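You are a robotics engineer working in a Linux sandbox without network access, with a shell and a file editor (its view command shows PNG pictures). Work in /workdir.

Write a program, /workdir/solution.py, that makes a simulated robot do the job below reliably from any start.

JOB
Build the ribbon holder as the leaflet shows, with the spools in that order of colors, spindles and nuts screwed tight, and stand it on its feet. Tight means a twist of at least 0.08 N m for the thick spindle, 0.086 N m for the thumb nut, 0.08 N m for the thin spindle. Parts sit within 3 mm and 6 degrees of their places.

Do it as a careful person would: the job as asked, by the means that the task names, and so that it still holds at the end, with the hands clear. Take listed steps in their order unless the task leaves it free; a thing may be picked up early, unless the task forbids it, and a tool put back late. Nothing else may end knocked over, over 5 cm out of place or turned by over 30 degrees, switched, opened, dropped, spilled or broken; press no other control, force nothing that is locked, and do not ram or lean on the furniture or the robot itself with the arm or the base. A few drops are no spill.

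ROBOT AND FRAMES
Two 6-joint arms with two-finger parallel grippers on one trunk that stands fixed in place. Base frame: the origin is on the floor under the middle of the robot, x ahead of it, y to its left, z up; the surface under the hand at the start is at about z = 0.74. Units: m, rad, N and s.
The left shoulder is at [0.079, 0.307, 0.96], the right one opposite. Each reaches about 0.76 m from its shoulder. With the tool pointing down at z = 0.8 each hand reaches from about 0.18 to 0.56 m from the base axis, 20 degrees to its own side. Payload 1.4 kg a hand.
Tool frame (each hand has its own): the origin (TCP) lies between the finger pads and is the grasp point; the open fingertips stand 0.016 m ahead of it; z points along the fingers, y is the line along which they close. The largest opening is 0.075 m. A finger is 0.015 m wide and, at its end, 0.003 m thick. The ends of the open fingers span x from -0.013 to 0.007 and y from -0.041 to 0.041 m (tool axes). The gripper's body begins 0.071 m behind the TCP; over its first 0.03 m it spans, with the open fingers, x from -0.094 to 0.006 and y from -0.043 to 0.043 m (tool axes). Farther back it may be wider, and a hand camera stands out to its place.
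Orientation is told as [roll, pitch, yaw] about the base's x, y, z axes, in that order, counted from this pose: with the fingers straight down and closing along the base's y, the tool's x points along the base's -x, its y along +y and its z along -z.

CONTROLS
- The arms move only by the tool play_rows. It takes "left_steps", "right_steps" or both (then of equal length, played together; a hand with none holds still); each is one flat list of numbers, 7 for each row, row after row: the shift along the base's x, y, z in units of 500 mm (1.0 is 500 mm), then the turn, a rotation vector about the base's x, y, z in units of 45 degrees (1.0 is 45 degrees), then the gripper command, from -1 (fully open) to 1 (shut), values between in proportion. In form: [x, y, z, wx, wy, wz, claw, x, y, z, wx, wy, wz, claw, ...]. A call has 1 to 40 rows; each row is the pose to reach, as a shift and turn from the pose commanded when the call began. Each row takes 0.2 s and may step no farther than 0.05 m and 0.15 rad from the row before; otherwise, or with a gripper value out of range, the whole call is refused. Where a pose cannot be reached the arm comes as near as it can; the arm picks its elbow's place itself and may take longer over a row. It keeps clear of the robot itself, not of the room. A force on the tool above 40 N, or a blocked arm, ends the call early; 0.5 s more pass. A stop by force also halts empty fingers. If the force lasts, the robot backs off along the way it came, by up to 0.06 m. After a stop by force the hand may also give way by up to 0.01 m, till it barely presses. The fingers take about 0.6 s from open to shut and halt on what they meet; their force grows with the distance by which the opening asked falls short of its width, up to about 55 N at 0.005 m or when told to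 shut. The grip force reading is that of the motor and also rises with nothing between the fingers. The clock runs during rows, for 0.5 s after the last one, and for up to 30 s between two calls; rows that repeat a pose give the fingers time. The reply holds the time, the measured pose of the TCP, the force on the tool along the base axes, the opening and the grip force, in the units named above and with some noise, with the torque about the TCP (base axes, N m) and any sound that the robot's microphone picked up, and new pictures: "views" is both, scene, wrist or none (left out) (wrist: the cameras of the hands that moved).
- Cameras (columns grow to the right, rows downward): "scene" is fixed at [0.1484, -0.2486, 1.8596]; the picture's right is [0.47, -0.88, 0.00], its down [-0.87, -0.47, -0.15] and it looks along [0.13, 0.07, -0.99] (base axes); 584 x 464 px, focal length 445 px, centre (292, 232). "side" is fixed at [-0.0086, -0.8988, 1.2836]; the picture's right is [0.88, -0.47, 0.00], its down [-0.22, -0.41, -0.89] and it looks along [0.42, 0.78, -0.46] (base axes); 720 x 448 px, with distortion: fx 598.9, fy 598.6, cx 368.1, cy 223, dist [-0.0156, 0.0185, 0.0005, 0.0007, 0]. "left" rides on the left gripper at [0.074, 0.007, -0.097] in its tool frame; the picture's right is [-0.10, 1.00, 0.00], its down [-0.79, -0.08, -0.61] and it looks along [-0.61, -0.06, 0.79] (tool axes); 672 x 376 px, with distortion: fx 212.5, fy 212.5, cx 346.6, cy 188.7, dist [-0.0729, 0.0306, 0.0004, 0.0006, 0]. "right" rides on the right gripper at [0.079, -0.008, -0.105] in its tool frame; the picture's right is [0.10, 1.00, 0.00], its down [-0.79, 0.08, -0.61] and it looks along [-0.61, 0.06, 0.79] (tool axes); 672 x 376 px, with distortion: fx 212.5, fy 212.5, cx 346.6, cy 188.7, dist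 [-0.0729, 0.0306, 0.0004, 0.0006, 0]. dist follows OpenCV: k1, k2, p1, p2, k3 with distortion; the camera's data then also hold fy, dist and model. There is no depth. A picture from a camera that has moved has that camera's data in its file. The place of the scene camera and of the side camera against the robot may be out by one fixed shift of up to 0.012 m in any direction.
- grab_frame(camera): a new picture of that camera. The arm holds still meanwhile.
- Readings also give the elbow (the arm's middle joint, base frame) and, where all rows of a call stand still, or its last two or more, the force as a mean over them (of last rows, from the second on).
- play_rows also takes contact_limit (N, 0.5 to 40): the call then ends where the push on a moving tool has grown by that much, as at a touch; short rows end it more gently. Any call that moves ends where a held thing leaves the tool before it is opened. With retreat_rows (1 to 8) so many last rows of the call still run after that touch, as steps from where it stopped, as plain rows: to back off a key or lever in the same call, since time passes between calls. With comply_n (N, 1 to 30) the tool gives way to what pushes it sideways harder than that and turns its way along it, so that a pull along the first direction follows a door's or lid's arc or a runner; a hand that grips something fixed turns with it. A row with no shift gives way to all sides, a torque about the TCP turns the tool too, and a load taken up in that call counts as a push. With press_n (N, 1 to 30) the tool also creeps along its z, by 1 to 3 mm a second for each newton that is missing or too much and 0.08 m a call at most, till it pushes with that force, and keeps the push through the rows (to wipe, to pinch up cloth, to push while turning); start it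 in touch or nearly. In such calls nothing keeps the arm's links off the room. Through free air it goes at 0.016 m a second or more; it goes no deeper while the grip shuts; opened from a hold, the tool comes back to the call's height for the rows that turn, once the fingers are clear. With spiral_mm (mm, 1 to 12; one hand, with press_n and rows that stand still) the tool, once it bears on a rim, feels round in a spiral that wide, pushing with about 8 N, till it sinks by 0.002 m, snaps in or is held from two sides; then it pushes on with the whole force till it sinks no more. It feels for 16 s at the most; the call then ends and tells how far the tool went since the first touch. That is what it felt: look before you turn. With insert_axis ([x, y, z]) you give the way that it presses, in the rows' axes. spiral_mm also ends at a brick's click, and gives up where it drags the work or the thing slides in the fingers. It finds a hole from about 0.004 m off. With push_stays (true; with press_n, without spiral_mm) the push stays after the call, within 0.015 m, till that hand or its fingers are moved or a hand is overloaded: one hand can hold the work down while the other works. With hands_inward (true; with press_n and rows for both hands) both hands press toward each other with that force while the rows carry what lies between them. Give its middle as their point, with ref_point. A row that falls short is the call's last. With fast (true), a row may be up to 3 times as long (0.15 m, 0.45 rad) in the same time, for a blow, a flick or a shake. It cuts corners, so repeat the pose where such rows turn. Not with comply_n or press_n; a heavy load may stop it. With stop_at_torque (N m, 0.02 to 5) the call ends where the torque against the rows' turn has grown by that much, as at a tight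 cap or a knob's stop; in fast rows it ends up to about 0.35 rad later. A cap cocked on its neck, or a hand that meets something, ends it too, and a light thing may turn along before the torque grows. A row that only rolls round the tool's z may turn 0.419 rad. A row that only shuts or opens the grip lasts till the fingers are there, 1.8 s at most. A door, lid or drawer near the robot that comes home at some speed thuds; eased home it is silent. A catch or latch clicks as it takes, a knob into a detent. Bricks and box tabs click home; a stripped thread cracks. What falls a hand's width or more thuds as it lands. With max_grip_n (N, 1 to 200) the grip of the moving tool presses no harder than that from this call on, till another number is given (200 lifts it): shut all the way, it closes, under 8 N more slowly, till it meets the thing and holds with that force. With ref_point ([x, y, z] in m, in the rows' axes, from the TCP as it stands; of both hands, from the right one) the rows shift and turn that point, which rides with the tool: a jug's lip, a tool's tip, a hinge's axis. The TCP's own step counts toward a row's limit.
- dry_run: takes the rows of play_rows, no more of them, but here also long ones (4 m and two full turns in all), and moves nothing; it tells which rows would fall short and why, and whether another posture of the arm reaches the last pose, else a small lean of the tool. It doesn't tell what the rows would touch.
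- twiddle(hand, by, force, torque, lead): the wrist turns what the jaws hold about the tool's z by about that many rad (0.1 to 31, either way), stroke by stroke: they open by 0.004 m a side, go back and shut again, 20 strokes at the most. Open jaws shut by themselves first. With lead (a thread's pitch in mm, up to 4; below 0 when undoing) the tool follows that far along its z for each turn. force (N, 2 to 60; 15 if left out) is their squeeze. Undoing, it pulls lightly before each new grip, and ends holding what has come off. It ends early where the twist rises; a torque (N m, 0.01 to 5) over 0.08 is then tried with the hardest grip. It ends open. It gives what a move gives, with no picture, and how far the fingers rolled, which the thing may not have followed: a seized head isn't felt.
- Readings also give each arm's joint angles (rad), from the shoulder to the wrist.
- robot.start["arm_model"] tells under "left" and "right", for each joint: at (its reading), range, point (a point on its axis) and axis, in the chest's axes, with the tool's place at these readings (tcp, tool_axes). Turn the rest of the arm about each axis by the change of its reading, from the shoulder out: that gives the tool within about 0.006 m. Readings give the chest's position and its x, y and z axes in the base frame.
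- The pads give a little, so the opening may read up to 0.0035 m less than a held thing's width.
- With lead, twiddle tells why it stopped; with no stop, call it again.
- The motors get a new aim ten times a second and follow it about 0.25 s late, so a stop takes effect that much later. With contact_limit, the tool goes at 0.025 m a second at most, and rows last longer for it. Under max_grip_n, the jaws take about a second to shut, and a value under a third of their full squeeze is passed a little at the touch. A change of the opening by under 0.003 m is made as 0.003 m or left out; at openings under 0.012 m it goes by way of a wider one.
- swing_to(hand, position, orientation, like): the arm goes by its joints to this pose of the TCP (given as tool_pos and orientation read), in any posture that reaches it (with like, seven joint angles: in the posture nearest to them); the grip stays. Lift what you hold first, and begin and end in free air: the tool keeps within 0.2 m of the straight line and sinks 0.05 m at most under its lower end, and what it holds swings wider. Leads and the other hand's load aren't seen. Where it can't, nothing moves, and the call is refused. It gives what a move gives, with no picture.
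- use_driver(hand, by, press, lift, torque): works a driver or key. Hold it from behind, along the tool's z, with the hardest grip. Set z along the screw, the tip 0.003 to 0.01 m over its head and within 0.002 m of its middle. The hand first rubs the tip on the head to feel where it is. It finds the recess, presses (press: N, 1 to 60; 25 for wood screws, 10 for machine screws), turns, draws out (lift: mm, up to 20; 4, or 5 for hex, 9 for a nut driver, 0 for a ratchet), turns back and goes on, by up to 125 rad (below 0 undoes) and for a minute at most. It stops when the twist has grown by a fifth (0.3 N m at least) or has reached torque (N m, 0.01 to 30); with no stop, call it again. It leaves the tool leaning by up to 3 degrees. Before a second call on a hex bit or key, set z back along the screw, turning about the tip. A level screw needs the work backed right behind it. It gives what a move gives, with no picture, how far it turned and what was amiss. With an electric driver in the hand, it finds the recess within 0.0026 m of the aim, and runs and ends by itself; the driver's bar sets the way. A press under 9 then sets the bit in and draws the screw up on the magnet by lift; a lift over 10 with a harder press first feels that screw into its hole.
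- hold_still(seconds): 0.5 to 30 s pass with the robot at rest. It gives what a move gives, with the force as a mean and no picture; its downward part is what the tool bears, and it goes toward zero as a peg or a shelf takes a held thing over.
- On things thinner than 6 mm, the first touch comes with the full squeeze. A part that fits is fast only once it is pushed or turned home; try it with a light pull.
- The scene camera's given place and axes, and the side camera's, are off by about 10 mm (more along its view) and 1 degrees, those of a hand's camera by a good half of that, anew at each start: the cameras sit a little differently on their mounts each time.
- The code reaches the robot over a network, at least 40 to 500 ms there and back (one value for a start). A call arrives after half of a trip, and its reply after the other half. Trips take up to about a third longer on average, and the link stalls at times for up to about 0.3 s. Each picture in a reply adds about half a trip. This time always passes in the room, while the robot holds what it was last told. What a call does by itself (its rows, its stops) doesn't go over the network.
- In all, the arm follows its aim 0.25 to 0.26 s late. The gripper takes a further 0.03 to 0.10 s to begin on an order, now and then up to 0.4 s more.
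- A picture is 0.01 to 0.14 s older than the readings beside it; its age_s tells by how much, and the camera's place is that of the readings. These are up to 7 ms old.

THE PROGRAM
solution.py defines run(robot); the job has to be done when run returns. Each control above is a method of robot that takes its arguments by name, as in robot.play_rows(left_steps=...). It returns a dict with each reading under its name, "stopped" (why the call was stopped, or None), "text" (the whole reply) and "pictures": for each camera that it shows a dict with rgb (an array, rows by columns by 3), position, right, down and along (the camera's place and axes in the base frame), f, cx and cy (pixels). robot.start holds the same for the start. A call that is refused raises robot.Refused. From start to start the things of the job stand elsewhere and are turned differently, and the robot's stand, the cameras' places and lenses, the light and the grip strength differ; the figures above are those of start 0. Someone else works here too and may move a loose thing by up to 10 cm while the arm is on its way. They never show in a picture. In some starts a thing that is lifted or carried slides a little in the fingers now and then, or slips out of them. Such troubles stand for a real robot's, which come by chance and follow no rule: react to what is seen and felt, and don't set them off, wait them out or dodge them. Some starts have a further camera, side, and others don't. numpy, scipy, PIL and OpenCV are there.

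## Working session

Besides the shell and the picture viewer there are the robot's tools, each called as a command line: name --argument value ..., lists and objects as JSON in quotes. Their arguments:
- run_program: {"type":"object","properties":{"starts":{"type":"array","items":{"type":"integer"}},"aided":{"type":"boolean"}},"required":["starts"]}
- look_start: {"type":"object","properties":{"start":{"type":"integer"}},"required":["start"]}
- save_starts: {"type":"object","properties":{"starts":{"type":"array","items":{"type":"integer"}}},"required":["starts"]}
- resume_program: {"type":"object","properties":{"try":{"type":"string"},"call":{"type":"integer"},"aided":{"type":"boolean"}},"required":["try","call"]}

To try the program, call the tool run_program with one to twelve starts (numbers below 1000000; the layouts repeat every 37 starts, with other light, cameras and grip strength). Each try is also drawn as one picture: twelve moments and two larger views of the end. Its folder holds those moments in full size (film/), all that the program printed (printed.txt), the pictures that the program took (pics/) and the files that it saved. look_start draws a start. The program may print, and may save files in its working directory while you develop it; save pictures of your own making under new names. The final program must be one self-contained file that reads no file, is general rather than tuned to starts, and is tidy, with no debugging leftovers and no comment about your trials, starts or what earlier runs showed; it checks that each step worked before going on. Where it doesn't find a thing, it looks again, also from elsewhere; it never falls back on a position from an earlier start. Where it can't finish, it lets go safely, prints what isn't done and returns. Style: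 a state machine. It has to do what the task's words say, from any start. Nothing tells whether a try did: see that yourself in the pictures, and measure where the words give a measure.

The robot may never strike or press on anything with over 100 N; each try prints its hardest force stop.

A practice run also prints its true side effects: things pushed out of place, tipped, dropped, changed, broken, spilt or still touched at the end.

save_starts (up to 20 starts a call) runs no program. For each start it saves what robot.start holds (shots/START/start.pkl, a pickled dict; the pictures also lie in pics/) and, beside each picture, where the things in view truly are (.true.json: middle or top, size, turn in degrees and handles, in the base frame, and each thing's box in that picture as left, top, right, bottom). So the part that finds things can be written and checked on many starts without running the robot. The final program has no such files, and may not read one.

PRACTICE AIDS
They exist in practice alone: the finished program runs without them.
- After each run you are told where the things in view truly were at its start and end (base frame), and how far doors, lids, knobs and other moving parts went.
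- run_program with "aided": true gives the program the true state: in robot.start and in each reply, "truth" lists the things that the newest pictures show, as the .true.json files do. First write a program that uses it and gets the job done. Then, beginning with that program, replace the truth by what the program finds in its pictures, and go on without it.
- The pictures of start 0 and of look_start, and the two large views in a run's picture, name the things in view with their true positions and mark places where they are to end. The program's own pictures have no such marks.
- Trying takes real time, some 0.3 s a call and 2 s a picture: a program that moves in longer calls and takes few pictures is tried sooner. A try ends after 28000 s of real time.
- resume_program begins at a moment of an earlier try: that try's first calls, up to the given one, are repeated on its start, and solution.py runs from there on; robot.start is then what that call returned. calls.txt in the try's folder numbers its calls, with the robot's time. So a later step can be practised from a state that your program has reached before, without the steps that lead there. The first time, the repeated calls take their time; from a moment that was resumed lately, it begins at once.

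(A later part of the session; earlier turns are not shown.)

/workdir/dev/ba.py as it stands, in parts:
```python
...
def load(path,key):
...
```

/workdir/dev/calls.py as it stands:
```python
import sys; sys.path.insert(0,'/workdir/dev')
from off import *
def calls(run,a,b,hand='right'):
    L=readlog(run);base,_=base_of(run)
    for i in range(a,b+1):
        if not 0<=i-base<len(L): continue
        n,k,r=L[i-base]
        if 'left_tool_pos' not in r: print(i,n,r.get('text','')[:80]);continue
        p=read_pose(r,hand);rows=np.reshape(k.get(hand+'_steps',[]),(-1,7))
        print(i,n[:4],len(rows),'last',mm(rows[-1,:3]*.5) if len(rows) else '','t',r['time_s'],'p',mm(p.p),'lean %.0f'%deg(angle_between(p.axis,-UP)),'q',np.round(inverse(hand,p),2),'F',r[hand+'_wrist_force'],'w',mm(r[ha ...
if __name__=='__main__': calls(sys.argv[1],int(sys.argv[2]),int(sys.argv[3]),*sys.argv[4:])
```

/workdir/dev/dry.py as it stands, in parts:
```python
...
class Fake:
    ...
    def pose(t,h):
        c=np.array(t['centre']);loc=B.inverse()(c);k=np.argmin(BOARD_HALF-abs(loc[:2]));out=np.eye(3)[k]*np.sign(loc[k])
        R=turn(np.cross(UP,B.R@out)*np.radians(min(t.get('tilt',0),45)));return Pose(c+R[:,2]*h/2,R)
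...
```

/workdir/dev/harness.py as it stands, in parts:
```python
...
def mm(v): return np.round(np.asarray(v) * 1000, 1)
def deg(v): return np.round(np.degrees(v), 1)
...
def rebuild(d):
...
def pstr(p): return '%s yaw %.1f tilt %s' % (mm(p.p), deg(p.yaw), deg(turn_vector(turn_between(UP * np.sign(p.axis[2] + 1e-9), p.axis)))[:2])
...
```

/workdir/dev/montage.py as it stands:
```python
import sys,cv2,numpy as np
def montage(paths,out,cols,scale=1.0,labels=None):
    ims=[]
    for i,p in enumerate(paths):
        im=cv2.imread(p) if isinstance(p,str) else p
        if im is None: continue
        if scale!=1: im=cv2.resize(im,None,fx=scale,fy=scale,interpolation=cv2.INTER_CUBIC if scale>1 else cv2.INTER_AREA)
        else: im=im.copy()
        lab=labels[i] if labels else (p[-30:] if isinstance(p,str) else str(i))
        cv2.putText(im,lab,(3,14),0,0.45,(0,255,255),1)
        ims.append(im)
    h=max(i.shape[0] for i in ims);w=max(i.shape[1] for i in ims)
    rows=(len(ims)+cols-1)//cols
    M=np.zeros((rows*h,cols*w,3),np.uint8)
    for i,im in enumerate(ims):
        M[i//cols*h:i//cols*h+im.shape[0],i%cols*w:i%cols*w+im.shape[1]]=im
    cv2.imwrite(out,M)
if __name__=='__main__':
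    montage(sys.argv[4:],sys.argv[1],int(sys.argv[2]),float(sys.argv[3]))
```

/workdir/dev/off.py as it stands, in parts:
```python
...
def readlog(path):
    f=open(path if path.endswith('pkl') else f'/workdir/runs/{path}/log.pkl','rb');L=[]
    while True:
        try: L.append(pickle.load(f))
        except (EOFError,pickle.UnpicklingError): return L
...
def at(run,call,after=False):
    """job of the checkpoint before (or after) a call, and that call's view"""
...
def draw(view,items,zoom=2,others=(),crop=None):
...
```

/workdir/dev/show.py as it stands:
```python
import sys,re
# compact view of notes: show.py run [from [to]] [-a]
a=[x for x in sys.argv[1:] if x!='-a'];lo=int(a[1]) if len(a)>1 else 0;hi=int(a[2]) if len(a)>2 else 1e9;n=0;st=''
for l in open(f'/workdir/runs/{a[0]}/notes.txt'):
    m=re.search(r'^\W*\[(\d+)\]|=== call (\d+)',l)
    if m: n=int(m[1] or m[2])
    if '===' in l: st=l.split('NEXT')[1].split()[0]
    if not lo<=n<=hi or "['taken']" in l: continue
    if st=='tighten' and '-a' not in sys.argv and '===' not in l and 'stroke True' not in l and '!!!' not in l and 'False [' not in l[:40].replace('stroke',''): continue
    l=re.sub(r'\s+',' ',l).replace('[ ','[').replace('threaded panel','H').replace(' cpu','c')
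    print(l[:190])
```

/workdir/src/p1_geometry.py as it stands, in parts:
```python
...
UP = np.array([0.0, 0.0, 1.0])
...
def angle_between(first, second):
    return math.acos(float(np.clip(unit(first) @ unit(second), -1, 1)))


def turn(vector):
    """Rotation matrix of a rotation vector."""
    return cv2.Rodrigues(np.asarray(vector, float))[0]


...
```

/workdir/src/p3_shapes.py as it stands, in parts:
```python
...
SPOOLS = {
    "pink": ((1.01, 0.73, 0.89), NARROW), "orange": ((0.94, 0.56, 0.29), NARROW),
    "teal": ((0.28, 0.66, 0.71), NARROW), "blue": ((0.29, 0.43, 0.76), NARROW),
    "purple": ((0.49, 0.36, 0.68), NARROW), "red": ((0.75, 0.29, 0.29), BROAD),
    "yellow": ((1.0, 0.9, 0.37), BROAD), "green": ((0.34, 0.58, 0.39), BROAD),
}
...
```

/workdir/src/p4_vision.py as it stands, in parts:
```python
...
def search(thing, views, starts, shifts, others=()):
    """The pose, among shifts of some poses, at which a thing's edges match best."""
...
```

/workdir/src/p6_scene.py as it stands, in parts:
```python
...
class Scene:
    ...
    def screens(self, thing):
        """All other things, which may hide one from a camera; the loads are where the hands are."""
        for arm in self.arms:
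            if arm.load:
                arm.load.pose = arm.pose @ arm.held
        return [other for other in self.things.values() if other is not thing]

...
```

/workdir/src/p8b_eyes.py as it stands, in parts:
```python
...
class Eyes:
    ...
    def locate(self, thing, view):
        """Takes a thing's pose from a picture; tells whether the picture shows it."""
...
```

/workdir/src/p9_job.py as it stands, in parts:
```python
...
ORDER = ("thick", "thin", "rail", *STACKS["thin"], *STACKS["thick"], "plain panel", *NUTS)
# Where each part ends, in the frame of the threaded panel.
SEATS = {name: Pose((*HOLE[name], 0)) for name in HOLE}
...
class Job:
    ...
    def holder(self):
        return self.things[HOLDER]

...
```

```bash
cd /workdir; cat > dev/t.py <<'E'
from off import *
ims=[]
for run,call in [('033_start59',574),('033_start59',580),('033_start62',0),('033_start55',0)][:2]:
    job,v=at(run,call); 
    job.eyes.locate(job.holder,v) if call==574 else None
    ims.append(draw(v,[(job.holder,job.holder.pose)],3,job.scene.screens(job.holder),crop=660))
    print(pstr(v.camera),deg(angle_between(v.camera.p-job.holder.pose((0,0,.12)),UP)),mm(np.linalg.norm(v.camera.p-job.holder.pose((0,0,.12)))))
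cv2.imwrite('/tmp/a.png',np.hstack(ims))
E
sed -i 's/^_h=open.*/_h=open("\/workdir\/dev\/harness.py").read();exec(_h[:_h.index("def state(job")])/' dev/off.py; python3 dev/t.py; for s in 37 39 44 55 62; do echo == $s; awk '/NEXT lay_on/{p=1} /NEXT (check_part|recover)/{p=0} p' runs/033_start$s/notes.txt | grep -E 'locate|watch|sink' | sed -E 's/ +/ /g; s/threaded panel/H/; s/held.*threaded/T/' | awk '/sink/{n++; s=$0; next} /locate/{if(n)print n" sinks, last:"s; n=0; print; next} /watch/{if(n)print n" sinks, last:"s; n=0; w=$0; print w} END{if(n)print n" sinks, last:"s}' | cut -c1-150 | head -24; done
```

```text
[ 304.8   80.7 1089.4] yaw 153.0 tilt [ 15.7 -15.6] 41.1 277.1
[ 304.8   80.4 1089.8] yaw 152.9 tilt [ 15.6 -15.7] 42.3 284.4
== 37
 [519] locate l H True [501.5 -26.2 757.9] yaw -96.0 tilt [-0.3 -0.5] 0.59/250 TRUE [510 -25 755] y173.0 t0
 [521] watch [500. -29.1 920.2] yaw -96.5 tilt [ 0.5 -0. ] T [510 -25 755] y173.0 t0 | plain end [506 -28 917] y-6.0 t179
 [523] watch [500. -26.3 906.1] yaw -96.2 tilt [ 0.2 -0.9] T [510 -25 755] y173.0 t0 | plain end [506 -25 903] y-6.0 t178
 [525] watch [500.7 -26.1 902.2] yaw -96.1 tilt [-0.3 -0.2] T [510 -25 755] y173.0 t0 | plain end [507 -25 899] y-6.0 t179
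1 sinks, last: [526] sink 9.8 [ 2.5 0.4 -9.8]
 [528] watch [503.4 -25.3 874.8] yaw -95.7 tilt [ 0.4 -0.3] T [510 -25 755] y174.0 t0 | plain end [510 -24 872] y-5.0 t179
== 39
 [564] locate l H True [499.3 -3.8 760.3] yaw -97.0 tilt [-1. 0.4] 0.70/294 TRUE [507 2 755] y173.0 t0
 [566] watch [504.8 -0.8 926.6] yaw -96.8 tilt [0.2 1.3] T [507 2 755] y173.0 t0 | plain end [510 4 921] y-6.0 t180
 [568] watch [500. -1.8 908.6] yaw -96.8 tilt [-1. 0.2] T [507 2 755] y173.0 t0 | plain end [505 3 903] y-6.0 t179
1 sinks, last: [569] sink 10.9 [ 0.6 -0.1 -10.9]
 [571] watch [501.3 -2.7 874.9] yaw -95.9 tilt [-1. -0.8] T [508 3 755] y174.0 t0 | plain end [507 4 871] y-6.0 t180
== 44
 [679] locate l H True [453.4 60.4 761.1] yaw -87.3 tilt [-0.3 0.6] 0.77/291 TRUE [462 55 755] y-177.0 t0
 [681] watch [453.2 61.3 923.1] yaw -87.6 tilt [-1.5 1.5] T [462 55 755] y-177.0 t0 | plain end [460 56 917] y-178.0 t2
 [683] watch [453.3 64.4 906.3] yaw -87.3 tilt [-0.9 1. ] T [462 55 755] y-177.0 t0 | plain end [461 59 901] y-178.0 t1
 [685] watch [456.9 63.1 909.4] yaw -87.5 tilt [-0.1 0.4] T [462 55 755] y-177.0 t0 | plain end [465 57 904] y-178.0 t0
 [687] watch [454.3 59.4 903.3] yaw -87.3 tilt [-0.7 1.4] T [462 55 755] y-177.0 t0 | plain end [462 54 898] y-177.0 t1
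 [689] watch [453.6 60.3 904.9] yaw -87.1 tilt [-0.4 0.6] T [462 55 755] y-177.0 t0 | plain end [461 55 899] y-177.0 t1
 [691] watch [456.5 61.2 908.6] yaw -87.1 tilt [-0.4 0.8] T [462 55 755] y-177.0 t0 | plain end [464 56 903] y-177.0 t1
14 sinks, last: [719] sink 0.6 [ 2.3 1.2 -0.7]
 [725] locate l H True [453.5 61.6 762.3] yaw -87.1 tilt [-1. 0.9] 0.84/234 TRUE [462 55 755] y-177.0 t0
 [727] watch [455.3 65.3 928.5] yaw -87.2 tilt [-1.1 0.4] T [462 55 755] y-177.0 t0 | plain end [462 58 923] y-177.0 t1
 [729] watch [456.4 65.6 910.5] yaw -87.2 tilt [-1.1 1.1] T [462 55 755] y-177.0 t0 | plain end [463 59 904] y-177.0 t1
 [731] watch [455.7 65.2 905.6] yaw -87.0 tilt [-1.1 1. ] T [462 55 755] y-177.0 t0 | plain end [462 58 900] y-177.0 t1
 [733] watch [454. 64.6 905.4] yaw -86.9 tilt [-1.2 0.9] T [462 55 755] y-177.0 t0 | plain end [461 58 900] y-177.0 t1
 [735] watch [456.2 64.5 909.3] yaw -87.1 tilt [-1.2 1.3] T [462 55 755] y-177.0 t0 | plain end [463 57 903] y-177.0 t1
14 sinks, last: [763] sink -1.4 [-1.6 0.6 1.4]
 [769] locate l H True [453. 61.4 761.9] yaw -87.2 tilt [-0.9 0.8] 0.88/215 TRUE [462 55 755] y-178.0 t0
 [771] watch [454.4 64.2 929.2] yaw -87.0 tilt [-0.6 0. ] T [462 55 755] y-178.0 t0 | plain end [461 58 924] y-177.0 t1
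 [773] watch [453.1 63.8 907.1] yaw -87.0 tilt [-0.7 1. ] T [462 55 755] y-178.0 t0 | plain end [460 57 901] y-177.0 t1
 [775] watch [455.6 64. 906.3] yaw -87.1 tilt [-1.2 1.2] T [462 55 755] y-178.0 t0 | plain end [463 57 901] y-178.0 t1
2 sinks, last: [779] sink 10.3 [ 0.9 -0.8 -10.3]
 [781] watch [455.5 62.7 876.9] yaw -86.6 tilt [-0.2 0.9] T [462 55 755] y-177.0 t0 | plain end [463 56 871] y-177.0 t0
== 55
 [783] locate l H True [446. 38.9 761.3] yaw -91.2 tilt [-0.9 0.2] 0.78/245 TRUE [457 37 755] y178.0 t0
 [785] watch [445.5 41.5 923.2] yaw -91.6 tilt [-2.3 0.2] T [457 37 755] y178.0 t0 | plain end [454 39 918] y178.0 t2
 [787] watch [445.5 43.4 909.5] yaw -90.3 tilt [-1.7 -1. ] T [457 37 755] y178.0 t0 | plain end [454 41 903] y178.0 t2
 [789] watch [444.7 43. 905.5] yaw -90.3 tilt [-1.5 -0.6] T [457 37 755] y178.0 t0 | plain end [454 40 898] y177.0 t3
 [791] watch [446.6 42.7 908.3] yaw -89.7 tilt [-1. -1.7] T [457 37 755] y178.0 t0 | plain end [455 39 900] y177.0 t3
 [793] watch [443.7 42. 908.9] yaw -89.5 tilt [-0.9 -2.6] T [457 37 755] y178.0 t0 | plain end [452 38 899] y176.0 t5
 [795] watch [445.6 40.4 909.5] yaw -90.5 tilt [-1.3 -1. ] T [457 37 755] y178.0 t0 | plain end [453 37 901] y174.0 t7
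14 sinks, last: [823] sink 3.6 [-0. 1.1 -3.6]
 [828] locate l H True [441.4 38.2 761.6] yaw -92.2 tilt [-0.4 0.4] 0.78/208 TRUE [452 35 755] y177.0 t0
 [830] watch [443.8 38.3 926.7] yaw -91.5 tilt [-1.5 -1.5] T [452 35 755] y177.0 t0 | plain end [450 34 918] y173.0 t8
 [832] watch [443.7 39.8 912.5] yaw -92.1 tilt [ 0.3 -1. ] T [452 35 755] y177.0 t0 | plain end [451 35 903] y172.0 t10
 [834] watch [443.1 40.3 913.4] yaw -91.9 tilt [ 0.1 -2.9] T [452 35 755] y177.0 t0 | plain end [450 36 902] y172.0 t9
 [836] watch [444.7 40.4 914.5] yaw -91.1 tilt [ 0. -2.7] T [452 35 755] y177.0 t0 | plain end [451 35 904] y171.0 t11
 [838] watch [444.6 38.3 915.5] yaw -92.3 tilt [-0.4 -1.8] T [452 35 755] y177.0 t0 | plain end [450 34 905] y170.0 t12
 [840] watch [445.1 37.8 916. ] yaw -92.0 tilt [-0.1 -1.6] T [452 35 755] y177.0 t0 | plain end [450 33 905] y170.0 t13
14 sinks, last: [869] sink -2.3 [-2.3 0.7 2.3]
 [875] locate l H True [430.9 33.6 761.3] yaw -94.8 tilt [-1. 0.2] 0.76/90 TRUE [441 33 755] y176.0 t0
 [882] locate l H True [419. 34.6 760.3] yaw -97.7 tilt [ 0. -0.3] 0.24/148 0.63/97 TRUE [430 31 755] y173.0 t0
 [889] locate l H True [418.6 34.4 760.6] yaw -97.2 tilt [0.2 0.2] 0.10/135 0.62/108 TRUE [430 31 755] y173.0 t0
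 [896] locate l H True [417.5 32.9 761.2] yaw -97.3 tilt [-0.6 -0.2] 0.25/138 0.75/194 TRUE [430 31 755] y173.0 t0
 [903] locate l H True [417.3 33.3 760.8] yaw -97.2 tilt [-0.6 -0.8] 0.48/181 0.78/195 TRUE [430 31 755] y173.0 t0
 [910] locate l H True [417.5 33.5 760.8] yaw -97.0 tilt [-0.7 -0.7] 0.44/181 0.82/195 TRUE [430 31 755] y173.0 t0
 [917] locate l H True [417.4 33.5 760.6] yaw -97.3 tilt [-0.8 -0.9] 0.44/181 0.82/188 TRUE [430 31 755] y173.0 t0
== 62
 [569] locate l H True [ 535.1 -133.7 761.2] yaw -114.1 tilt [-0.3 -0.9] 0.77/182 TRUE [ 537 -148 755] y154.0 t0
 [571] watch [ 535.4 -132.7 926.2] yaw -114.4 tilt [-2.8 0.1] T [ 537 -148 755] y154.0 t0 | plain end [ 530 -145 924] y154.0 t2
 [573] watch [ 529.8 -130.2 917.4] yaw -114.0 tilt [ 0.6 -1. ] T [ 537 -148 755] y154.0 t0 | plain end [ 528 -144 911] y154.0 t2
 [575] watch [ 532.7 -131.8 905.8] yaw -113.8 tilt [ 0. -0.7] T [ 537 -148 755] y154.0 t0 | plain end [ 531 -146 899] y154.0 t1
 [577] watch [ 532.5 -132.4 903.4] yaw -114.1 tilt [-0.6 -0.4] T [ 537 -148 755] y154.0 t0 | plain end [ 531 -147 897] y154.0 t1
14 sinks, last: [605] sink -0.5 [ 2.2 -0.2 0.5]
 [611] locate l H True [ 536.9 -132.2 761.2] yaw -114.1 tilt [-0.4 0. ] 0.86/150 TRUE [ 537 -148 755] y154.0 t0
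 [613] watch [ 538.4 -130.5 921.9] yaw -114.2 tilt [-0.7 0.4] T [ 537 -148 755] y154.0 t0 | plain end [ 535 -147 916] y154.0 t0
 [615] watch [ 534.9 -130.6 907.7] yaw -114.1 tilt [-0.3 0.3] T [ 537 -148 755] y154.0 t0 | plain end [ 532 -147 902] y154.0 t0
 [617] watch [ 535.6 -129.5 906.2] yaw -114.2 tilt [-0.4 0.5] T [ 537 -148 755] y154.0 t0 | plain end [ 533 -146 900] y154.0 t0
 [619] watch [ 538.5 -131. 909. ] yaw -113.7 tilt [-0.5 -0.5] T [ 537 -148 755] y154.0 t0 | plain end [ 535 -147 903] y154.0 t1
 [621] watch [ 535.9 -131. 905.8] yaw -113.9 tilt [-0.4 0.3] T [ 537 -148 755] y154.0 t0 | plain end [ 533 -147 900] y154.0 t0
 [623] watch [ 538.3 -132.3 908.1] yaw -114.1 tilt [-0.4 -0.2] T [ 537 -148 755] y154.0 t0 | plain end [ 536 -148 902] y154.0 t1
14 sinks, last: [652] sink -0.4 [ 1.1 -1. 0.4]
 [658] locate l H True [ 536.4 -132.7 761.2] yaw -114.2 tilt [-0.3 0. ] 0.91/139 TRUE [ 537 -148 755] y154.0 t0
 [660] watch [ 536.9 -131.7 922.4] yaw -114.3 tilt [-0.4 -0. ] T [ 537 -148 755] y154.0 t0 | plain end [ 534 -147 916] y154.0 t1
 [662] watch [ 536.3 -132.1 909.9] yaw -114.2 tilt [-0.4 -0.5] T [ 537 -148 755] y154.0 t0 | plain end [ 534 -147 903] y154.0 t1
3 sinks, last: [668] sink 6.5 [ 3.4 -0.3 -6.5]
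 [670] watch [ 538.8 -132.4 878.6] yaw -113.9 tilt [-0.3 -1.3] T [ 536 -148 755] y154.0 t0 | plain end [ 537 -147 873] y154.0 t2
```

View /tmp/a.png

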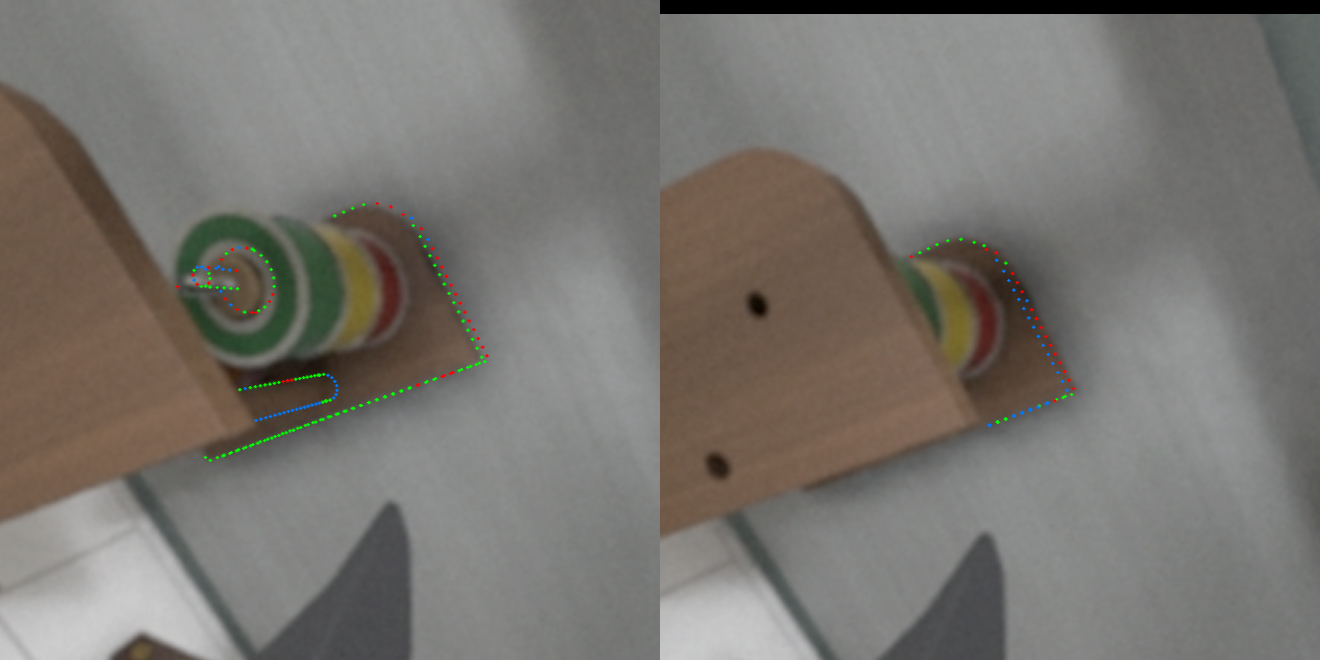

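```bash
cd /workdir; python3 dev/show.py 033_start69 84 112 | cut -c1-175 | grep -v ===; echo;  python3 dev/show.py 033_start69 470 500 | cut -c1-175| grep -v ===; python3 dev/calls.py 033_start69 476 480; echo; python3 dev/show.py 033_start55 94 124 | cut -c1-175| grep -v ===
```

```text
 [84] grip r thick t 267.0 [240.3 -477.3 862.7] yaw 161.2 tilt [-0.1 0.5] roll -20.1 aim-p [0.8 0.3 0.2] open 20.5 F [0.7 0.2 0.3] Mz -0.01 
 [87] gauge thick [-3.8 1.1 98.8] axis [0.0005 -0.0035 -1. ] 0.81/75 0.59/76 
 [87] locate r H True [369.4 -226. 761.8] yaw -3.3 tilt [0.1 -0.1] 0.75/115 TRUE [366 -224 755] y-93.0 t0 
 [88] settled [-1.2 0.2 -1.3] [0.2 0.4 0.1] 
 [89] sink 0.5 [-2.6 -1.1 -0.5] 
 [90] stroke False t 292.4 [376.8 -266.7 869.9] yaw 72.8 tilt [-0.4 -0.5] roll 107.5 aim-p [-3.9 2.8 -15.3] open 20.5 F [-2.2 -1.5 6.9] Mz 0.07 
 [92] lift -2.1 0.94/86 
!!! [92] TROUBLE try_thread ['thick'] the thread of the thick didn't take 
 [96] gauge thick [-4.1 0.9 98.5] axis [0.0072 -0.0007 -1. ] 0.83/75 0.68/74 
 [96] locate r H True [368.7 -225.7 761.8] yaw -3.3 tilt [-0. 0.] 0.71/106 TRUE [366 -224 755] y-93.0 t0 
 [98] settled [0.4 0.7 0.9] [-0.2 0. 0.1] 
 [99] sink 0.0 [-2. -0.7 -0. ] 
 [100] stroke False t 329.7 [376.8 -267.1 869.8] yaw 72.7 tilt [0.1 -0.9] roll 107.2 aim-p [-4.2 3.8 -15.4] open 20.5 F [-0.8 -2.1 8.1] Mz 0.04 
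 [102] lift -1.8 0.95/86 
!!! [102] TROUBLE try_thread ['thick'] the thread of the thick didn't take 
 [106] gauge thick [-4.9 0.6 98.1] axis [0.0193 0.0026 -0.9998] 0.75/75 0.67/76 
 [106] locate r H True [369.4 -226.1 761.7] yaw -3.4 tilt [-0. -0.] 0.69/110 TRUE [366 -224 755] y-93.0 t0 
 [108] settled [0.9 0.5 0.6] [-0.2 -0. 0.1] 
 [109] sink 0.4 [0.4 -0.8 -0.4] 
 [110] stroke False t 366.9 [378.4 -264. 867.7] yaw 72.2 tilt [1.6 -1. ] roll 107.5 aim-p [-2.4 -0.2 -13.6] open 20.5 F [-0.7 -0.4 4.8] Mz 0.04 
 [112] lift 6.1 0.87/79 

 [474] locate r purple True [243.3 -54.1 769. ] yaw 0.0 tilt [0. 0.] TRUE [240 -54 759] y-98.0 t0 
 [477] SAYS ["right hand out of reach, approached as far as the arm can: row 4 (row 4: the arm would meet the robot's body; short by 0.013 m and 0.07 rad)"] 
 [478] SAYS ["right hand out of reach, approached as far as the arm can: row 2 (row 2: the arm would meet the robot's body; short by 0.016 m and 0.087 rad)"] 
!!! [479] TROUBLE take_part ['purple'] the fingers missed the purple 
 [492] locate r purple True [243.9 -54.8 769. ] yaw 0.0 tilt [0. 0.] TRUE [240 -54 759] y-98.0 t0 
 [495] SAYS ["right hand out of reach, approached as far as the arm can: row 4 (row 4: the arm would meet the robot's body; short by 0.015 m and 0.07 rad)"] 
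 [496] SAYS ["right hand out of reach, approached as far as the arm can: row 2 (row 2: the arm would meet the robot's body; short by 0.017 m and 0.087 rad)"] 
!!! [497] TROUBLE take_part ['purple'] the fingers missed the purple 
476 dry_run every row is in reach
477 play 19 last [ -1.3   0.6 -55.9] t 1182.9 p [241.6 -59.5 813.2] lean 1 q [ 1.04  0.42  2.01  0.71  0.02 -0.78] F [-0.8, -1.8, 1.1] w 67.9 
478 play 20 last [ -0.   -0.4 -40.4] t 1184.1 p [242.8 -59.  809.4] lean 1 q [ 1.03  0.42  2.03  0.68  0.01 -0.78] F [-0.3, -1.1, 0.2] w 67.9 
479 play 1 last [0. 0. 0.] t 1188.0 p [243.5 -57.7 809.3] lean 1 q [ 1.03  0.42  2.03  0.68  0.01 -0.78] F [-0.6, -1.2, 0.8] w 0.0 
480 dry_run every row is in reach

 [95] grip r thick t 312.4 [241.6 -215.4 863.6] yaw -32.6 tilt [0.6 1.3] roll -106.0 aim-p [0.5 -0.2 -0.4] open 20.7 F [-2.3 -0.7 0. ] Mz 0.0 
 [98] gauge thick [-2.2 -0.2 100.1] axis [-0.0021 0.0064 -1. ] 0.72/79 0.70/80 
 [98] locate r H True [310.2 -52.7 762.1] yaw -2.8 tilt [0.3 0.2] 0.82/148 TRUE [318 -54 755] y-93.0 t0 
 [99] settled [-0.4 -0.8 -1.1] [-0.3 0.2 0.1] 
 [100] sink 1.2 [-2.4 -3. -1.3] 
 [101] stroke False t 335.3 [312.1 -97.2 870.5] yaw 109.3 tilt [-0. -0.] roll 107.4 aim-p [1.1 3. -14.4] open 20.6 F [-0.6 -2.1 7.9] Mz 0.04 
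 [103] lift -0.9 0.88/96 
!!! [103] TROUBLE try_thread ['thick'] the thread of the thick didn't take 
 [107] gauge thick [-2.7 0.3 99.9] axis [0.0056 0.0025 -1. ] 0.77/77 0.80/80 
 [107] locate r H True [310.2 -52.3 761.8] yaw -2.7 tilt [0.4 -0.5] 0.81/149 TRUE [318 -53 755] y-93.0 t0 
 [108] settled [-1.1 -0.3 -0.1] [-0.2 0.2 0.1] 
 [109] sink 0.9 [-2.2 -1.8 -0.9] 
 [110] stroke False t 370.2 [312.5 -96.1 870.3] yaw 109.3 tilt [0.4 -0.6] roll 107.6 aim-p [-0.3 2.9 -14.7] open 20.6 F [0.3 -1.6 9.4] Mz 0.06 
 [112] lift -1.1 0.89/98 
!!! [112] TROUBLE try_thread ['thick'] the thread of the thick didn't take 
 [116] gauge thick [-3.4 0.3 99.4] axis [0.0121 0.0057 -0.9999] 0.73/77 0.64/80 
 [116] locate r H True [310.3 -52.3 762. ] yaw -2.7 tilt [0.3 0. ] 0.79/149 TRUE [318 -53 755] y-93.0 t0 
 [117] settled [-1.1 0.9 -0.1] [-0.2 0. 0. ] 
 [118] sink 0.6 [-2.5 -2.4 -0.6] 
 [119] stroke False t 404.8 [311.6 -97.4 870.2] yaw 109.3 tilt [0.8 0.1] roll 107.1 aim-p [1. 3.7 -14.8] open 20.6 F [-1.4 -1.9 8.1] Mz 0.03 
 [121] lift -1.1 0.84/99 
!!! [121] TROUBLE try_thread ['thick'] the thread of the thick didn't take 
```

```bash
cd /workdir; python3 dev/show.py 033_start44 304 330 | cut -c1-175 | grep -v ===; python3 dev/calls.py 033_start44 311 315; echo; python3 dev/show.py 033_start44 528 545 | cut -c1-175 | grep -v ===;  python3 dev/calls.py 033_start44 533 535; echo; python3 dev/show.py 033_start38 368 384 | cut -c1-175| grep -v ===; python3 dev/calls.py 033_start38 372 374; echo; python3 dev/show.py 033_start38 522 545 | cut -c1-175| grep -v ===; python3 dev/calls.py 033_start38 527 529; echo;  python3 dev/show.py 033_start55 664 745 | cut -c1-175| grep -v ===
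```

```text
 [310] locate r pink True [262.2 67.7 769. ] yaw 0.0 tilt [0. 0.] TRUE [270 63 759] y-109.0 t0 
 [314] SAYS ["right hand out of reach, approached as far as the arm can: row 8 (row 8: the arm would meet the robot's body; short by 0.004 m and 0.017 rad)", 'stops so far: 1,
!!! [314] TROUBLE take_part ['pink'] the right arm was stopped: stopped in row 9 (right hand): the force on the tool passed its limit at 40 N (the readings are from after the 
 [315] SAYS ["right hand out of reach, approached as far as the arm can: row 2 (row 2: the arm would meet the robot's body; short by 0.008 m and 0.052 rad)", 'stops so far: 1,
311 dry_run right hand would fall short: row 2 (row 2: the arm would meet the robot's body; 
312 dry_run right hand would fall short: row 2 (row 2: the arm would meet the robot's body; 
313 dry_run every row is in reach
314 play 19 last [  0.6   2.9 -54.9] t 780.6 p [263.2  63.1 770.8] lean 0 q [ 1.16  0.73  1.71  0.72  0.   -1.91] F [0.1, 0.3, 0.4] w 67.6 stopped in row 9 (right hand):
315 play 8 last [ 0.   1.  44.5] t 781.6 p [259.9  56.7 774.5] lean 2 q [ 1.16  0.72  1.7   0.76  0.01 -1.92] F [0.3, -0.9, -1.5] w 67.6 

 [529] SAYS ['stops so far: 1, the hardest at 40 N'] 
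 [530] SAYS ['stops so far: 1, the hardest at 40 N'] 
 [531] SAYS ['stops so far: 1, the hardest at 40 N'] 
 [532] SAYS ['stops so far: 1, the hardest at 40 N'] 
 [532] locate r red True [300.5 97.2 782. ] yaw 0.0 tilt [0. 0.] TRUE [308 93 765] y-123.0 t0 
 [534] SAYS ['stops so far: 1, the hardest at 40 N'] 
 [535] SAYS ['stops so far: 1, the hardest at 40 N'] 
!!! [535] TROUBLE take_part ['red'] the fingers missed the red 
 [536] SAYS ['stops so far: 1, the hardest at 40 N'] 
 [542] SAYS ['stops so far: 1, the hardest at 40 N'] 
 [543] SAYS ['stops so far: 1, the hardest at 40 N'] 
 [544] SAYS ['stops so far: 1, the hardest at 40 N'] 
 [544] locate r red True [372.9 143.4 782. ] yaw 0.0 tilt [0. 0.] TRUE [381 138 765] y-123.0 t0 
533 dry_run every row is in reach
534 play 19 last [ -0.1   2.8 -54. ] t 1227.9 p [306.1  93.6 786.3] lean 2 q [ 1.1   0.86  1.38  0.87 -0.   -1.71] F [-2.7, -2.9, -0.6] w 74.8 
535 play 1 last [0. 0. 0.] t 1232.0 p [306.6  94.7 787.2] lean 2 q [ 1.1   0.86  1.38  0.87 -0.   -1.71] F [-1.2, -2.3, 0.4] w 0.0 

 [372] locate r blue True [387.3 18.5 769. ] yaw 0.0 tilt [0. 0.] TRUE [398 23 759] y6.0 t0 
!!! [374] TROUBLE take_part ['blue'] the fingers missed the blue 
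 [378] locate r blue True [410.1 107.5 769. ] yaw 0.0 tilt [0. 0.] TRUE [420 110 759] y5.0 t0 
 [381] locate r blue True [411.9 107.1 769. ] yaw 0.0 tilt [0. 0.] TRUE [420 110 759] y5.0 t0 
 [384] grip r blue t 1116.7 [410.8 101. 767.4] yaw -90.3 tilt [14.5 0.4] roll -43.6 aim-p [0.3 -0.1 -0. ] open 49.1 F [1.6 1.9 0.1] Mz 0.04 
372 play 12 last [-0. -0.  0.] t 1083.0 p [397.6  32.9 829.8] lean 3 q [ 0.86  0.8   1.31  0.98 -0.03 -1.83] F [-0.4, -0.7, 0.5] w 68.3 
373 play 19 last [ -1.5   3.  -55.7] t 1087.7 p [396.1  35.1 773.6] lean 3 q [ 0.87  0.89  1.38  0.82 -0.02 -1.82] F [-0.3, -0.9, -1.2] w 68.3 
374 play 1 last [ 0. -0.  0.] t 1091.8 p [395.7  35.7 773.8] lean 3 q [ 0.87  0.89  1.38  0.83 -0.02 -1.83] F [-1.2, -1.7, -0.6] w 0.0 

 [522] locate r H True [494.1 2. 760.8] yaw -96.7 tilt [0.1 0.6] 0.65/156 TRUE [504 8 755] y174.0 t0 
 [524] locate r plain panel True [541.3 -419.3 792.4] yaw 7.6 tilt [-0.8 -89.2] 0.81/147 TRUE [552 -414 794] y-90.0 t90 
 [528] grip r plain panel t 1530.0 [536.7 -421.3 829.8] yaw -90.5 tilt [0.1 1.3] roll -102.3 aim-p [-0.8 -0.7 -0.9] open 11.7 F [1.2 -0.8 0.7] Mz 0.01 
 [529] SAYS ['stopped in row 5 (right hand): the held thing left the tool; the commanded pose is now the measured one'] 
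!!! [529] TROUBLE take_panel ['plain panel'] the right arm was stopped: stopped in row 5 (right hand): the held thing left the tool; the commanded pose is now the measured one
 [532] locate r plain panel False [506.2 -418.5 761. ] yaw 0.0 tilt [0. 0.] 0.26/102 0.42/125 TRUE [552 -413 794] y-90.0 t90 
 [534] locate r plain panel False [506.2 -418.5 761. ] yaw 0.0 tilt [0. 0.] 0.17/160 0.27/92 TRUE [552 -413 794] y-90.0 t90 
 [536] locate r plain panel False [506.2 -418.5 761. ] yaw 0.0 tilt [0. 0.] 0.39/181 0.48/178 TRUE [552 -413 794] y-90.0 t90 
 [538] locate r plain panel False [506.2 -418.5 761. ] yaw 0.0 tilt [0. 0.] 0.36/132 0.46/146 TRUE [552 -413 794] y-90.0 t90 
 [540] locate r plain panel True [560.6 -408.3 761.4] yaw -2.2 tilt [0.1 1. ] 0.24/71 0.82/56 TRUE [552 -413 794] y-90.0 t90 
 [542] SAYS ['right hand out of reach, approached as far as the arm can: row 2 (row 2: joint 4 at its end (1 is at the shoulder); short by 0.006 m and 0.052 rad)'] 
 [543] SAYS ['right hand out of reach, approached as far as the arm can: row 2 (row 2: joint 4 at its end (1 is at the shoulder); short by 0.013 m and 0.087 rad)'] 
!!! [544] TROUBLE take_panel ['plain panel'] play_rows was refused: row 1 steps farther than a row can; nothing moved 
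527 play 19 last [  0.2  -0.2 -40. ] t 1528.9 p [ 554.4 -416.5  833.2] lean 2 q [-0.15  0.99  0.95  1.18 -0.02 -1.79] F [-0.3, 0.1, -0.4] w 30.0 
528 play 1 last [-0.  0. -0.] t 1530.0 p [ 555.2 -416.1  833.2] lean 2 q [-0.15  0.99  0.95  1.18 -0.02 -1.78] F [1.2, -0.8, 0.7] w 11.7 
529 play 7 last [ 0.9  0.8 35.9] t 1531.8 p [ 556.  -415.5  867.1] lean 2 q [-0.15  0.98  0.82  1.31 -0.02 -1.78] F [3.0, -0.9, 0.0] w 0.0 stopped in row 5 (right hand):

 [667] locate l green True [434.4 311.8 782. ] yaw 0.0 tilt [0. 0.] TRUE [445 311 765] y11.0 t0 
 [670] grip l green t 1712.2 [432.8 309.2 780.7] yaw -120.0 tilt [-0.1 -0.1] roll -50.4 aim-p [0. 0.2 -0.4] open 54.2 F [-0.2 0.1 0. ] Mz -0.01 
 [672] SAYS ['stopped in row 6 (left hand): the held thing left the tool; the commanded pose is now the measured one'] 
!!! [672] TROUBLE take_part ['green'] the left arm was stopped: stopped in row 6 (left hand): the held thing left the tool; the commanded pose is now the measured one 
 [675] locate l green True [457.3 223.4 782. ] yaw 0.0 tilt [0. 0.] TRUE [467 222 765] y22.0 t0 
 [678] locate l green True [457.1 223. 782. ] yaw 0.0 tilt [0. 0.] TRUE [467 222 765] y22.0 t0 
 [680] grip l green t 1738.3 [457.9 219.1 780.1] yaw -74.8 tilt [-0. -0.2] roll -108.1 aim-p [-0.1 0.8 -0.2] open 55.1 F [0.2 0.4 0.5] Mz 0.01 
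 [684] let go t 1748.0 [413.9 -8.5 785.2] yaw -105.0 tilt [0.1 0.1] roll -108.3 aim-p [0.8 -0.4 -4. ] open 74.0 F [-3.4 2.1 1.1] Mz 0.03 
 [689] locate r green True [417. -4.5 781.8] yaw 0.0 tilt [0. 0.] TRUE [424 -6 765] y-8.0 t0 
 [691] grip r green t 1771.3 [414.9 -3.5 778.7] yaw 119.9 tilt [-0.1 0.3] roll 100.1 aim-p [0.4 1. 0.7] open 54.7 F [-2.8 -2.1 -0.1] Mz -0.06 
 [694] gauge green [-3.7 0.7 -1.1] axis [-0.0293 0.004 -0.9996] 1.00/64 0.92/63 0.92/63 
 [694] locate r H True [290.1 -52.9 761.7] yaw -3.8 tilt [0.8 0.9] 0.66/212 TRUE [297 -55 755] y-94.0 t0 
 [695] settled [-0.2 -0.5 -0.4] [0.1 0.2 0.2] 
 [696] sink 12.3 [-0.4 -0.5 -12.3] 
 [698] let go t 1793.9 [294.3 -92.3 859.5] yaw 116.3 tilt [-0.8 -0.1] roll 103.2 aim-p [0.4 0.4 0.4] open 67.7 F [0.1 0. 0.6] Mz 0.04 
 [702] locate r H False [290.1 -52.9 761.7] yaw -3.8 tilt [0.8 0.9] 0.52/231 0.52/231 0.25/262 TRUE [297 -55 755] y-95.0 t0 
 [705] locate l H True [286.8 -53.5 760.6] yaw -4.0 tilt [-0.2 0.5] 0.70/223 TRUE [297 -55 755] y-95.0 t0 
 [705] height green 2.7 0.92/64 
 [708] locate r H True [287.8 -56. 762.1] yaw -4.6 tilt [0.2 1.2] 0.67/230 TRUE [297 -55 755] y-95.0 t0 
 [712] locate l nut 2 True [522. 78.3 763.9] yaw -0.0 tilt [0. 0.] 0.98/42 TRUE [531 77 757] y-37.0 t0 
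 [715] grip l nut 2 t 1857.7 [523.6 79.9 768.1] yaw 60.0 tilt [0.1 -0.1] roll 92.4 aim-p [-0. 0.7 0.8] open 26.7 F [0.6 0.2 0.1] Mz 0.01 
 [717] SAYS ['stopped in row 5 (left hand): the held thing left the tool; the commanded pose is now the measured one'] 
!!! [717] TROUBLE place_holder ['plain panel'] the left arm was stopped: stopped in row 5 (left hand): the held thing left the tool; the commanded pose is now the measured one
 [721] locate r H True [287.8 -55.8 763.4] yaw -4.3 tilt [0.5 1.2] 0.61/229 TRUE [297 -55 755] y-95.0 t0 
 [729] locate r nut 1 True [258.1 132.4 766.8] yaw -0.0 tilt [-0. 0.1] 1.00/42 TRUE [269 132 757] y15.0 t0 
 [732] SAYS ["right hand out of reach, approached as far as the arm can: row 4 (row 4: the arm would meet the robot's body; short by 0.004 m and 0.017 rad)"] 
 [733] SAYS ["right hand out of reach, approached as far as the arm can: row 2 (row 2: the arm would meet the robot's body; short by 0.023 m and 0.07 rad)"] 
!!! [734] TROUBLE place_holder ['plain panel'] the fingers missed the nut 1 
 [735] SAYS ["right hand out of reach, approached as far as the arm can: row 2 (row 2: the arm would meet the robot's body; short by 0.003 m and 0.017 rad)"] 
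 [740] locate r H True [289.5 -54.1 762.8] yaw -4.6 tilt [1. 0.7] 0.69/236 TRUE [297 -55 755] y-95.0 t0 
 [745] locate l nut 2 True [506.9 77.1 763.9] yaw -0.0 tilt [0. -0.] 0.33/18 0.29/42 1.00/42 TRUE [517 76 757] y-29.0 t0 
```

```bash
cd /workdir; cat > dev/t.py <<'E'
from off import *
import re
for s in [37,38,39,40,42,44,45,47,55,59,62,69]:
    run=f'033_start{s}';L=readlog(run)
    job=rebuild(pickle.load(open(sorted(glob.glob(f'/workdir/runs/{run}/ck/*.pkl'))[3],'rb')));arm=job.right
    out=[];name=None
    for l in open(f'/workdir/runs/{run}/notes.txt'):
        m=re.search(r'\[(\d+)\] gauge (.*?) \[(.*?)\] axis \[(.*?)\]',l)
        if m: name=m[2];hp=np.array(m[3].split(),float)/1000;ax=np.array(m[4].split(),float); out.append('\n %d %s:'%(s,name)) if name not in SPOOLS else 0
        if 'NEXT lay_on' in l: name=None
        m=re.search(r'locate r threaded panel True.*tilt \[(.*?)\]',l)
        if m: t=np.radians(np.array(m[1].split(),float));up=turn((*t,0))@UP
        m=re.search(r'\[(\d+)\] sink (\S+) \[(.*?)\]',l)
        if m and name and name not in SPOOLS:
            job.link.reply=L[int(m[1])][2];a=arm.pose.R@ax
            lever=hp[2]+(0.016 if 'nut' in name else 0.01);off=np.array(m[3].split(),float)
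            tip=off-1000*lever*(a-up)
            out.append('%s(%.1f %.1f|%.1f %.1f)'%(m[2],*off[:2],*tip[:2]))
        if "didn't take" in l: out.append('NO')
    print(' '.join(out)[:900])
E
python3 dev/t.py | grep -v '^$' | cut -c1-210
```

```text
 37 thick: -0.9(-2.1 -0.7|-2.7 -0.7) 
 37 thin: 1.1(-0.6 -1.1|-0.1 -0.9) -0.1(-0.8 -2.0|-0.3 -2.4) 0.0(-0.7 -0.4|-0.4 -0.9) 4.1(-0.7 0.2|-0.7 0.4) 
 37 rail: 2.8(-1.1 -0.8|-0.8 -0.6) 0.0(-1.9 -2.0|-1.4 -2.4) 9.3(-0.6 -0.6|-0.7 -0.6) 
 37 nut 1: -0.2(0.0 0.2|0.2 0.3) 5.2(-0.2 0.5|-0.2 0.5) 
 37 nut 2: -0.5(-0.7 -0.2|-0.5 -0.1) -0.1(0.1 -1.2|0.2 -1.2) 5.3(0.0 -1.1|0.0 -1.1)
 38 thick: 1.5(-0.6 -0.3|-0.9 -0.8) 
 38 thin: 1.6(-0.6 -0.2|-0.4 -0.3) 0.2(1.3 0.6|2.2 0.6) 3.6(0.3 0.3|0.4 0.4) 
 38 rail: 1.8(-0.8 -0.5|-0.0 -0.5) 9.2(-2.1 0.6|-1.9 0.7)
 39 thick: -0.5(-0.7 -0.6|-0.5 -1.1) 
 39 thin: 0.2(-0.9 -0.8|-1.0 -0.6) 0.2(-0.9 -0.8|-0.5 -0.9) 4.1(-0.7 -0.2|-0.4 -0.4) 
 39 rail: -0.2(-1.6 -1.2|-0.7 -1.5) 9.9(-0.3 -1.1|-0.3 -1.1) 
 39 nut 1: 1.7(-0.6 -0.5|-0.6 -0.4) 5.2(-0.6 -0.6|-0.6 -0.5) 
 39 nut 2: 0.7(-0.3 -1.0|-0.2 -1.0) 5.7(-0.9 -0.6|-0.9 -0.6)
 40 thick: 1.6(-1.5 -0.6|-1.4 -0.3) 
 40 thin: -3.4(-0.2 -1.1|0.7 -0.3) 3.7(0.3 -1.0|0.7 -0.5) 
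 40 rail: -0.2(-1.0 -0.8|-0.1 -0.8) 9.8(0.9 -0.5|0.9 -0.9)
 42 thick: 1.4(-2.0 -1.3|-2.3 -1.8) 
 42 thin: 0.7(-0.7 -0.8|-0.7 -0.5) 4.2(-0.4 0.2|0.0 0.8) 
 42 rail: 1.6(-1.2 -0.3|-1.0 -0.1) 10.4(-0.2 -0.7|-0.2 -0.8)
 44 thick: 3.1(0.0 0.2|0.7 0.9) 
 44 thin: 0.7(-0.8 0.2|-0.8 0.2) 4.1(-0.8 -0.5|-0.6 0.0) 
 44 rail: 1.9(-0.9 -1.4|-0.1 -1.3) 9.8(-0.3 0.4|-0.4 0.3) 
 44 nut 1: 0.1(-0.1 0.2|-0.0 0.3) 0.0(1.8 1.1|2.1 1.1) 5.6(-0.2 -0.3|-0.3 -0.3) 
 44 nut 2: -0.4(0.4 -0.8|0.6 -0.8) -0.3(-0.2 0.0|0.0 -0.1) 5.5(-0.7 0.6|-0.8 0.5)
 45 thick: 1.2(0.1 -0.6|0.3 -0.1) NO 
 45 thin: -0.8(-1.9 -1.2|-2.1 -1.3) 3.8(0.0 -0.8|0.3 -1.0) 
 45 rail: 2.8(-2.1 -1.0|-2.2 -1.0) 6.0(-0.4 -0.2|-0.3 -0.3) 
 45 nut 1: 0.3(0.1 0.6|0.2 0.7) 5.9(-0.9 -0.4|-0.9 -0.4) NO NO NO NO NO
 47 thick: 1.6(0.5 -0.7|1.3 -0.4) 
 47 thin: -0.2(0.1 0.3|1.2 0.8) 4.1(0.0 -0.5|0.3 -0.2) 
 47 rail: 0.8(-0.9 -0.1|-0.8 0.1) -0.2(0.3 0.2|1.2 0.4) 8.6(0.5 1.1|0.6 1.2)
 55 thick: 1.2(-2.4 -3.0|-2.6 -3.7) NO 
 55 thick: 0.9(-2.2 -1.8|-2.4 -2.8) NO 
 55 thick: 0.6(-2.5 -2.4|-2.8 -3.4) NO 
 55 thick: -1.2(-1.2 -1.3|-1.6 -1.9) 
 55 thin: -0.2(-0.9 -0.4|-0.0 0.2) 3.6(1.7 0.8|1.9 1.5) 
 55 rail: 0.7(-2.7 -2.6|-2.1 -3.4) 8.9(-1.0 0.3|-0.3 0.2)
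 59 thick: -1.7(-1.6 -0.2|-1.3 -0.2) 
 59 thin: -2.0(-1.1 -0.4|-0.5 0.1) 3.6(0.3 0.2|0.7 0.2) 
 59 rail: -1.6(-1.1 -0.8|-0.1 -0.6) 9.4(-0.1 -0.6|0.1 -0.8) 
 59 nut 1: 0.8(0.2 0.3|0.4 0.5) 0.2(0.7 0.1|0.9 0.2) 5.8(-0.6 -0.2|-0.6 -0.2) 
 59 nut 2: 1.2(-0.1 -0.7|0.1 -0.6) -0.1(0.4 -0.8|0.6 -0.8) -0.0(0.7 -1.1|0.9 -1.1) 5.6(-0.1 -0.0|-0.1 0.1)
 62 thick: 2.2(0.5 0.2|1.1 -0.1) 
 62 thin: -0.2(-2.1 -0.9|-1.8 -0.8) 3.9(-0.2 -0.8|0.1 -0.5) 
 62 rail: 0.3(-1.7 -0.5|-0.8 -1.1) 9.2(0.2 0.2|-0.3 0.1) 
 62 nut 1: 0.2(-1.5 -1.1|-1.4 -1.2) -0.1(-0.3 -1.0|-0.2 -1.0) 4.7(0.4 0.3|0.5 0.3) 
 62 nut 2: 0.4(-0.7 0.2|-0.5 0.3) 5.7(-0.6 0.4|-0.6 0.3)
 69 thick: 0.5(-2.6 -1.1|-2.7 -1.4) NO 
 69 thick: 0.0(-2.0 -0.7|-2.7 -0.8) NO 
 69 thick: 0.4(0.4 -0.8|1.0 -1.0) 
 69 thin: -0.5(-0.4 -0.9|0.2 -0.8) 4.3(-0.0 -0.9|0.2 -1.3) 
 69 rail: -0.4(-1.8 -0.8|-1.5 -1.4) 0.0(-2.4 -1.5|-2.6 -1.9) -0.2(-1.1 -1.8|-0.9 -2.2) -0.0(-1.8 -1.0|-2.1 -1.8) -0.0(-1.4 -1.1|-1.5 -1.7) -0.1(0.1 -0.2|0.3 -0.7) -0.1(-0.6 -0.8|-0.7 -1.2) 9.8(0.6 -0.7|0.1 -1.1
```

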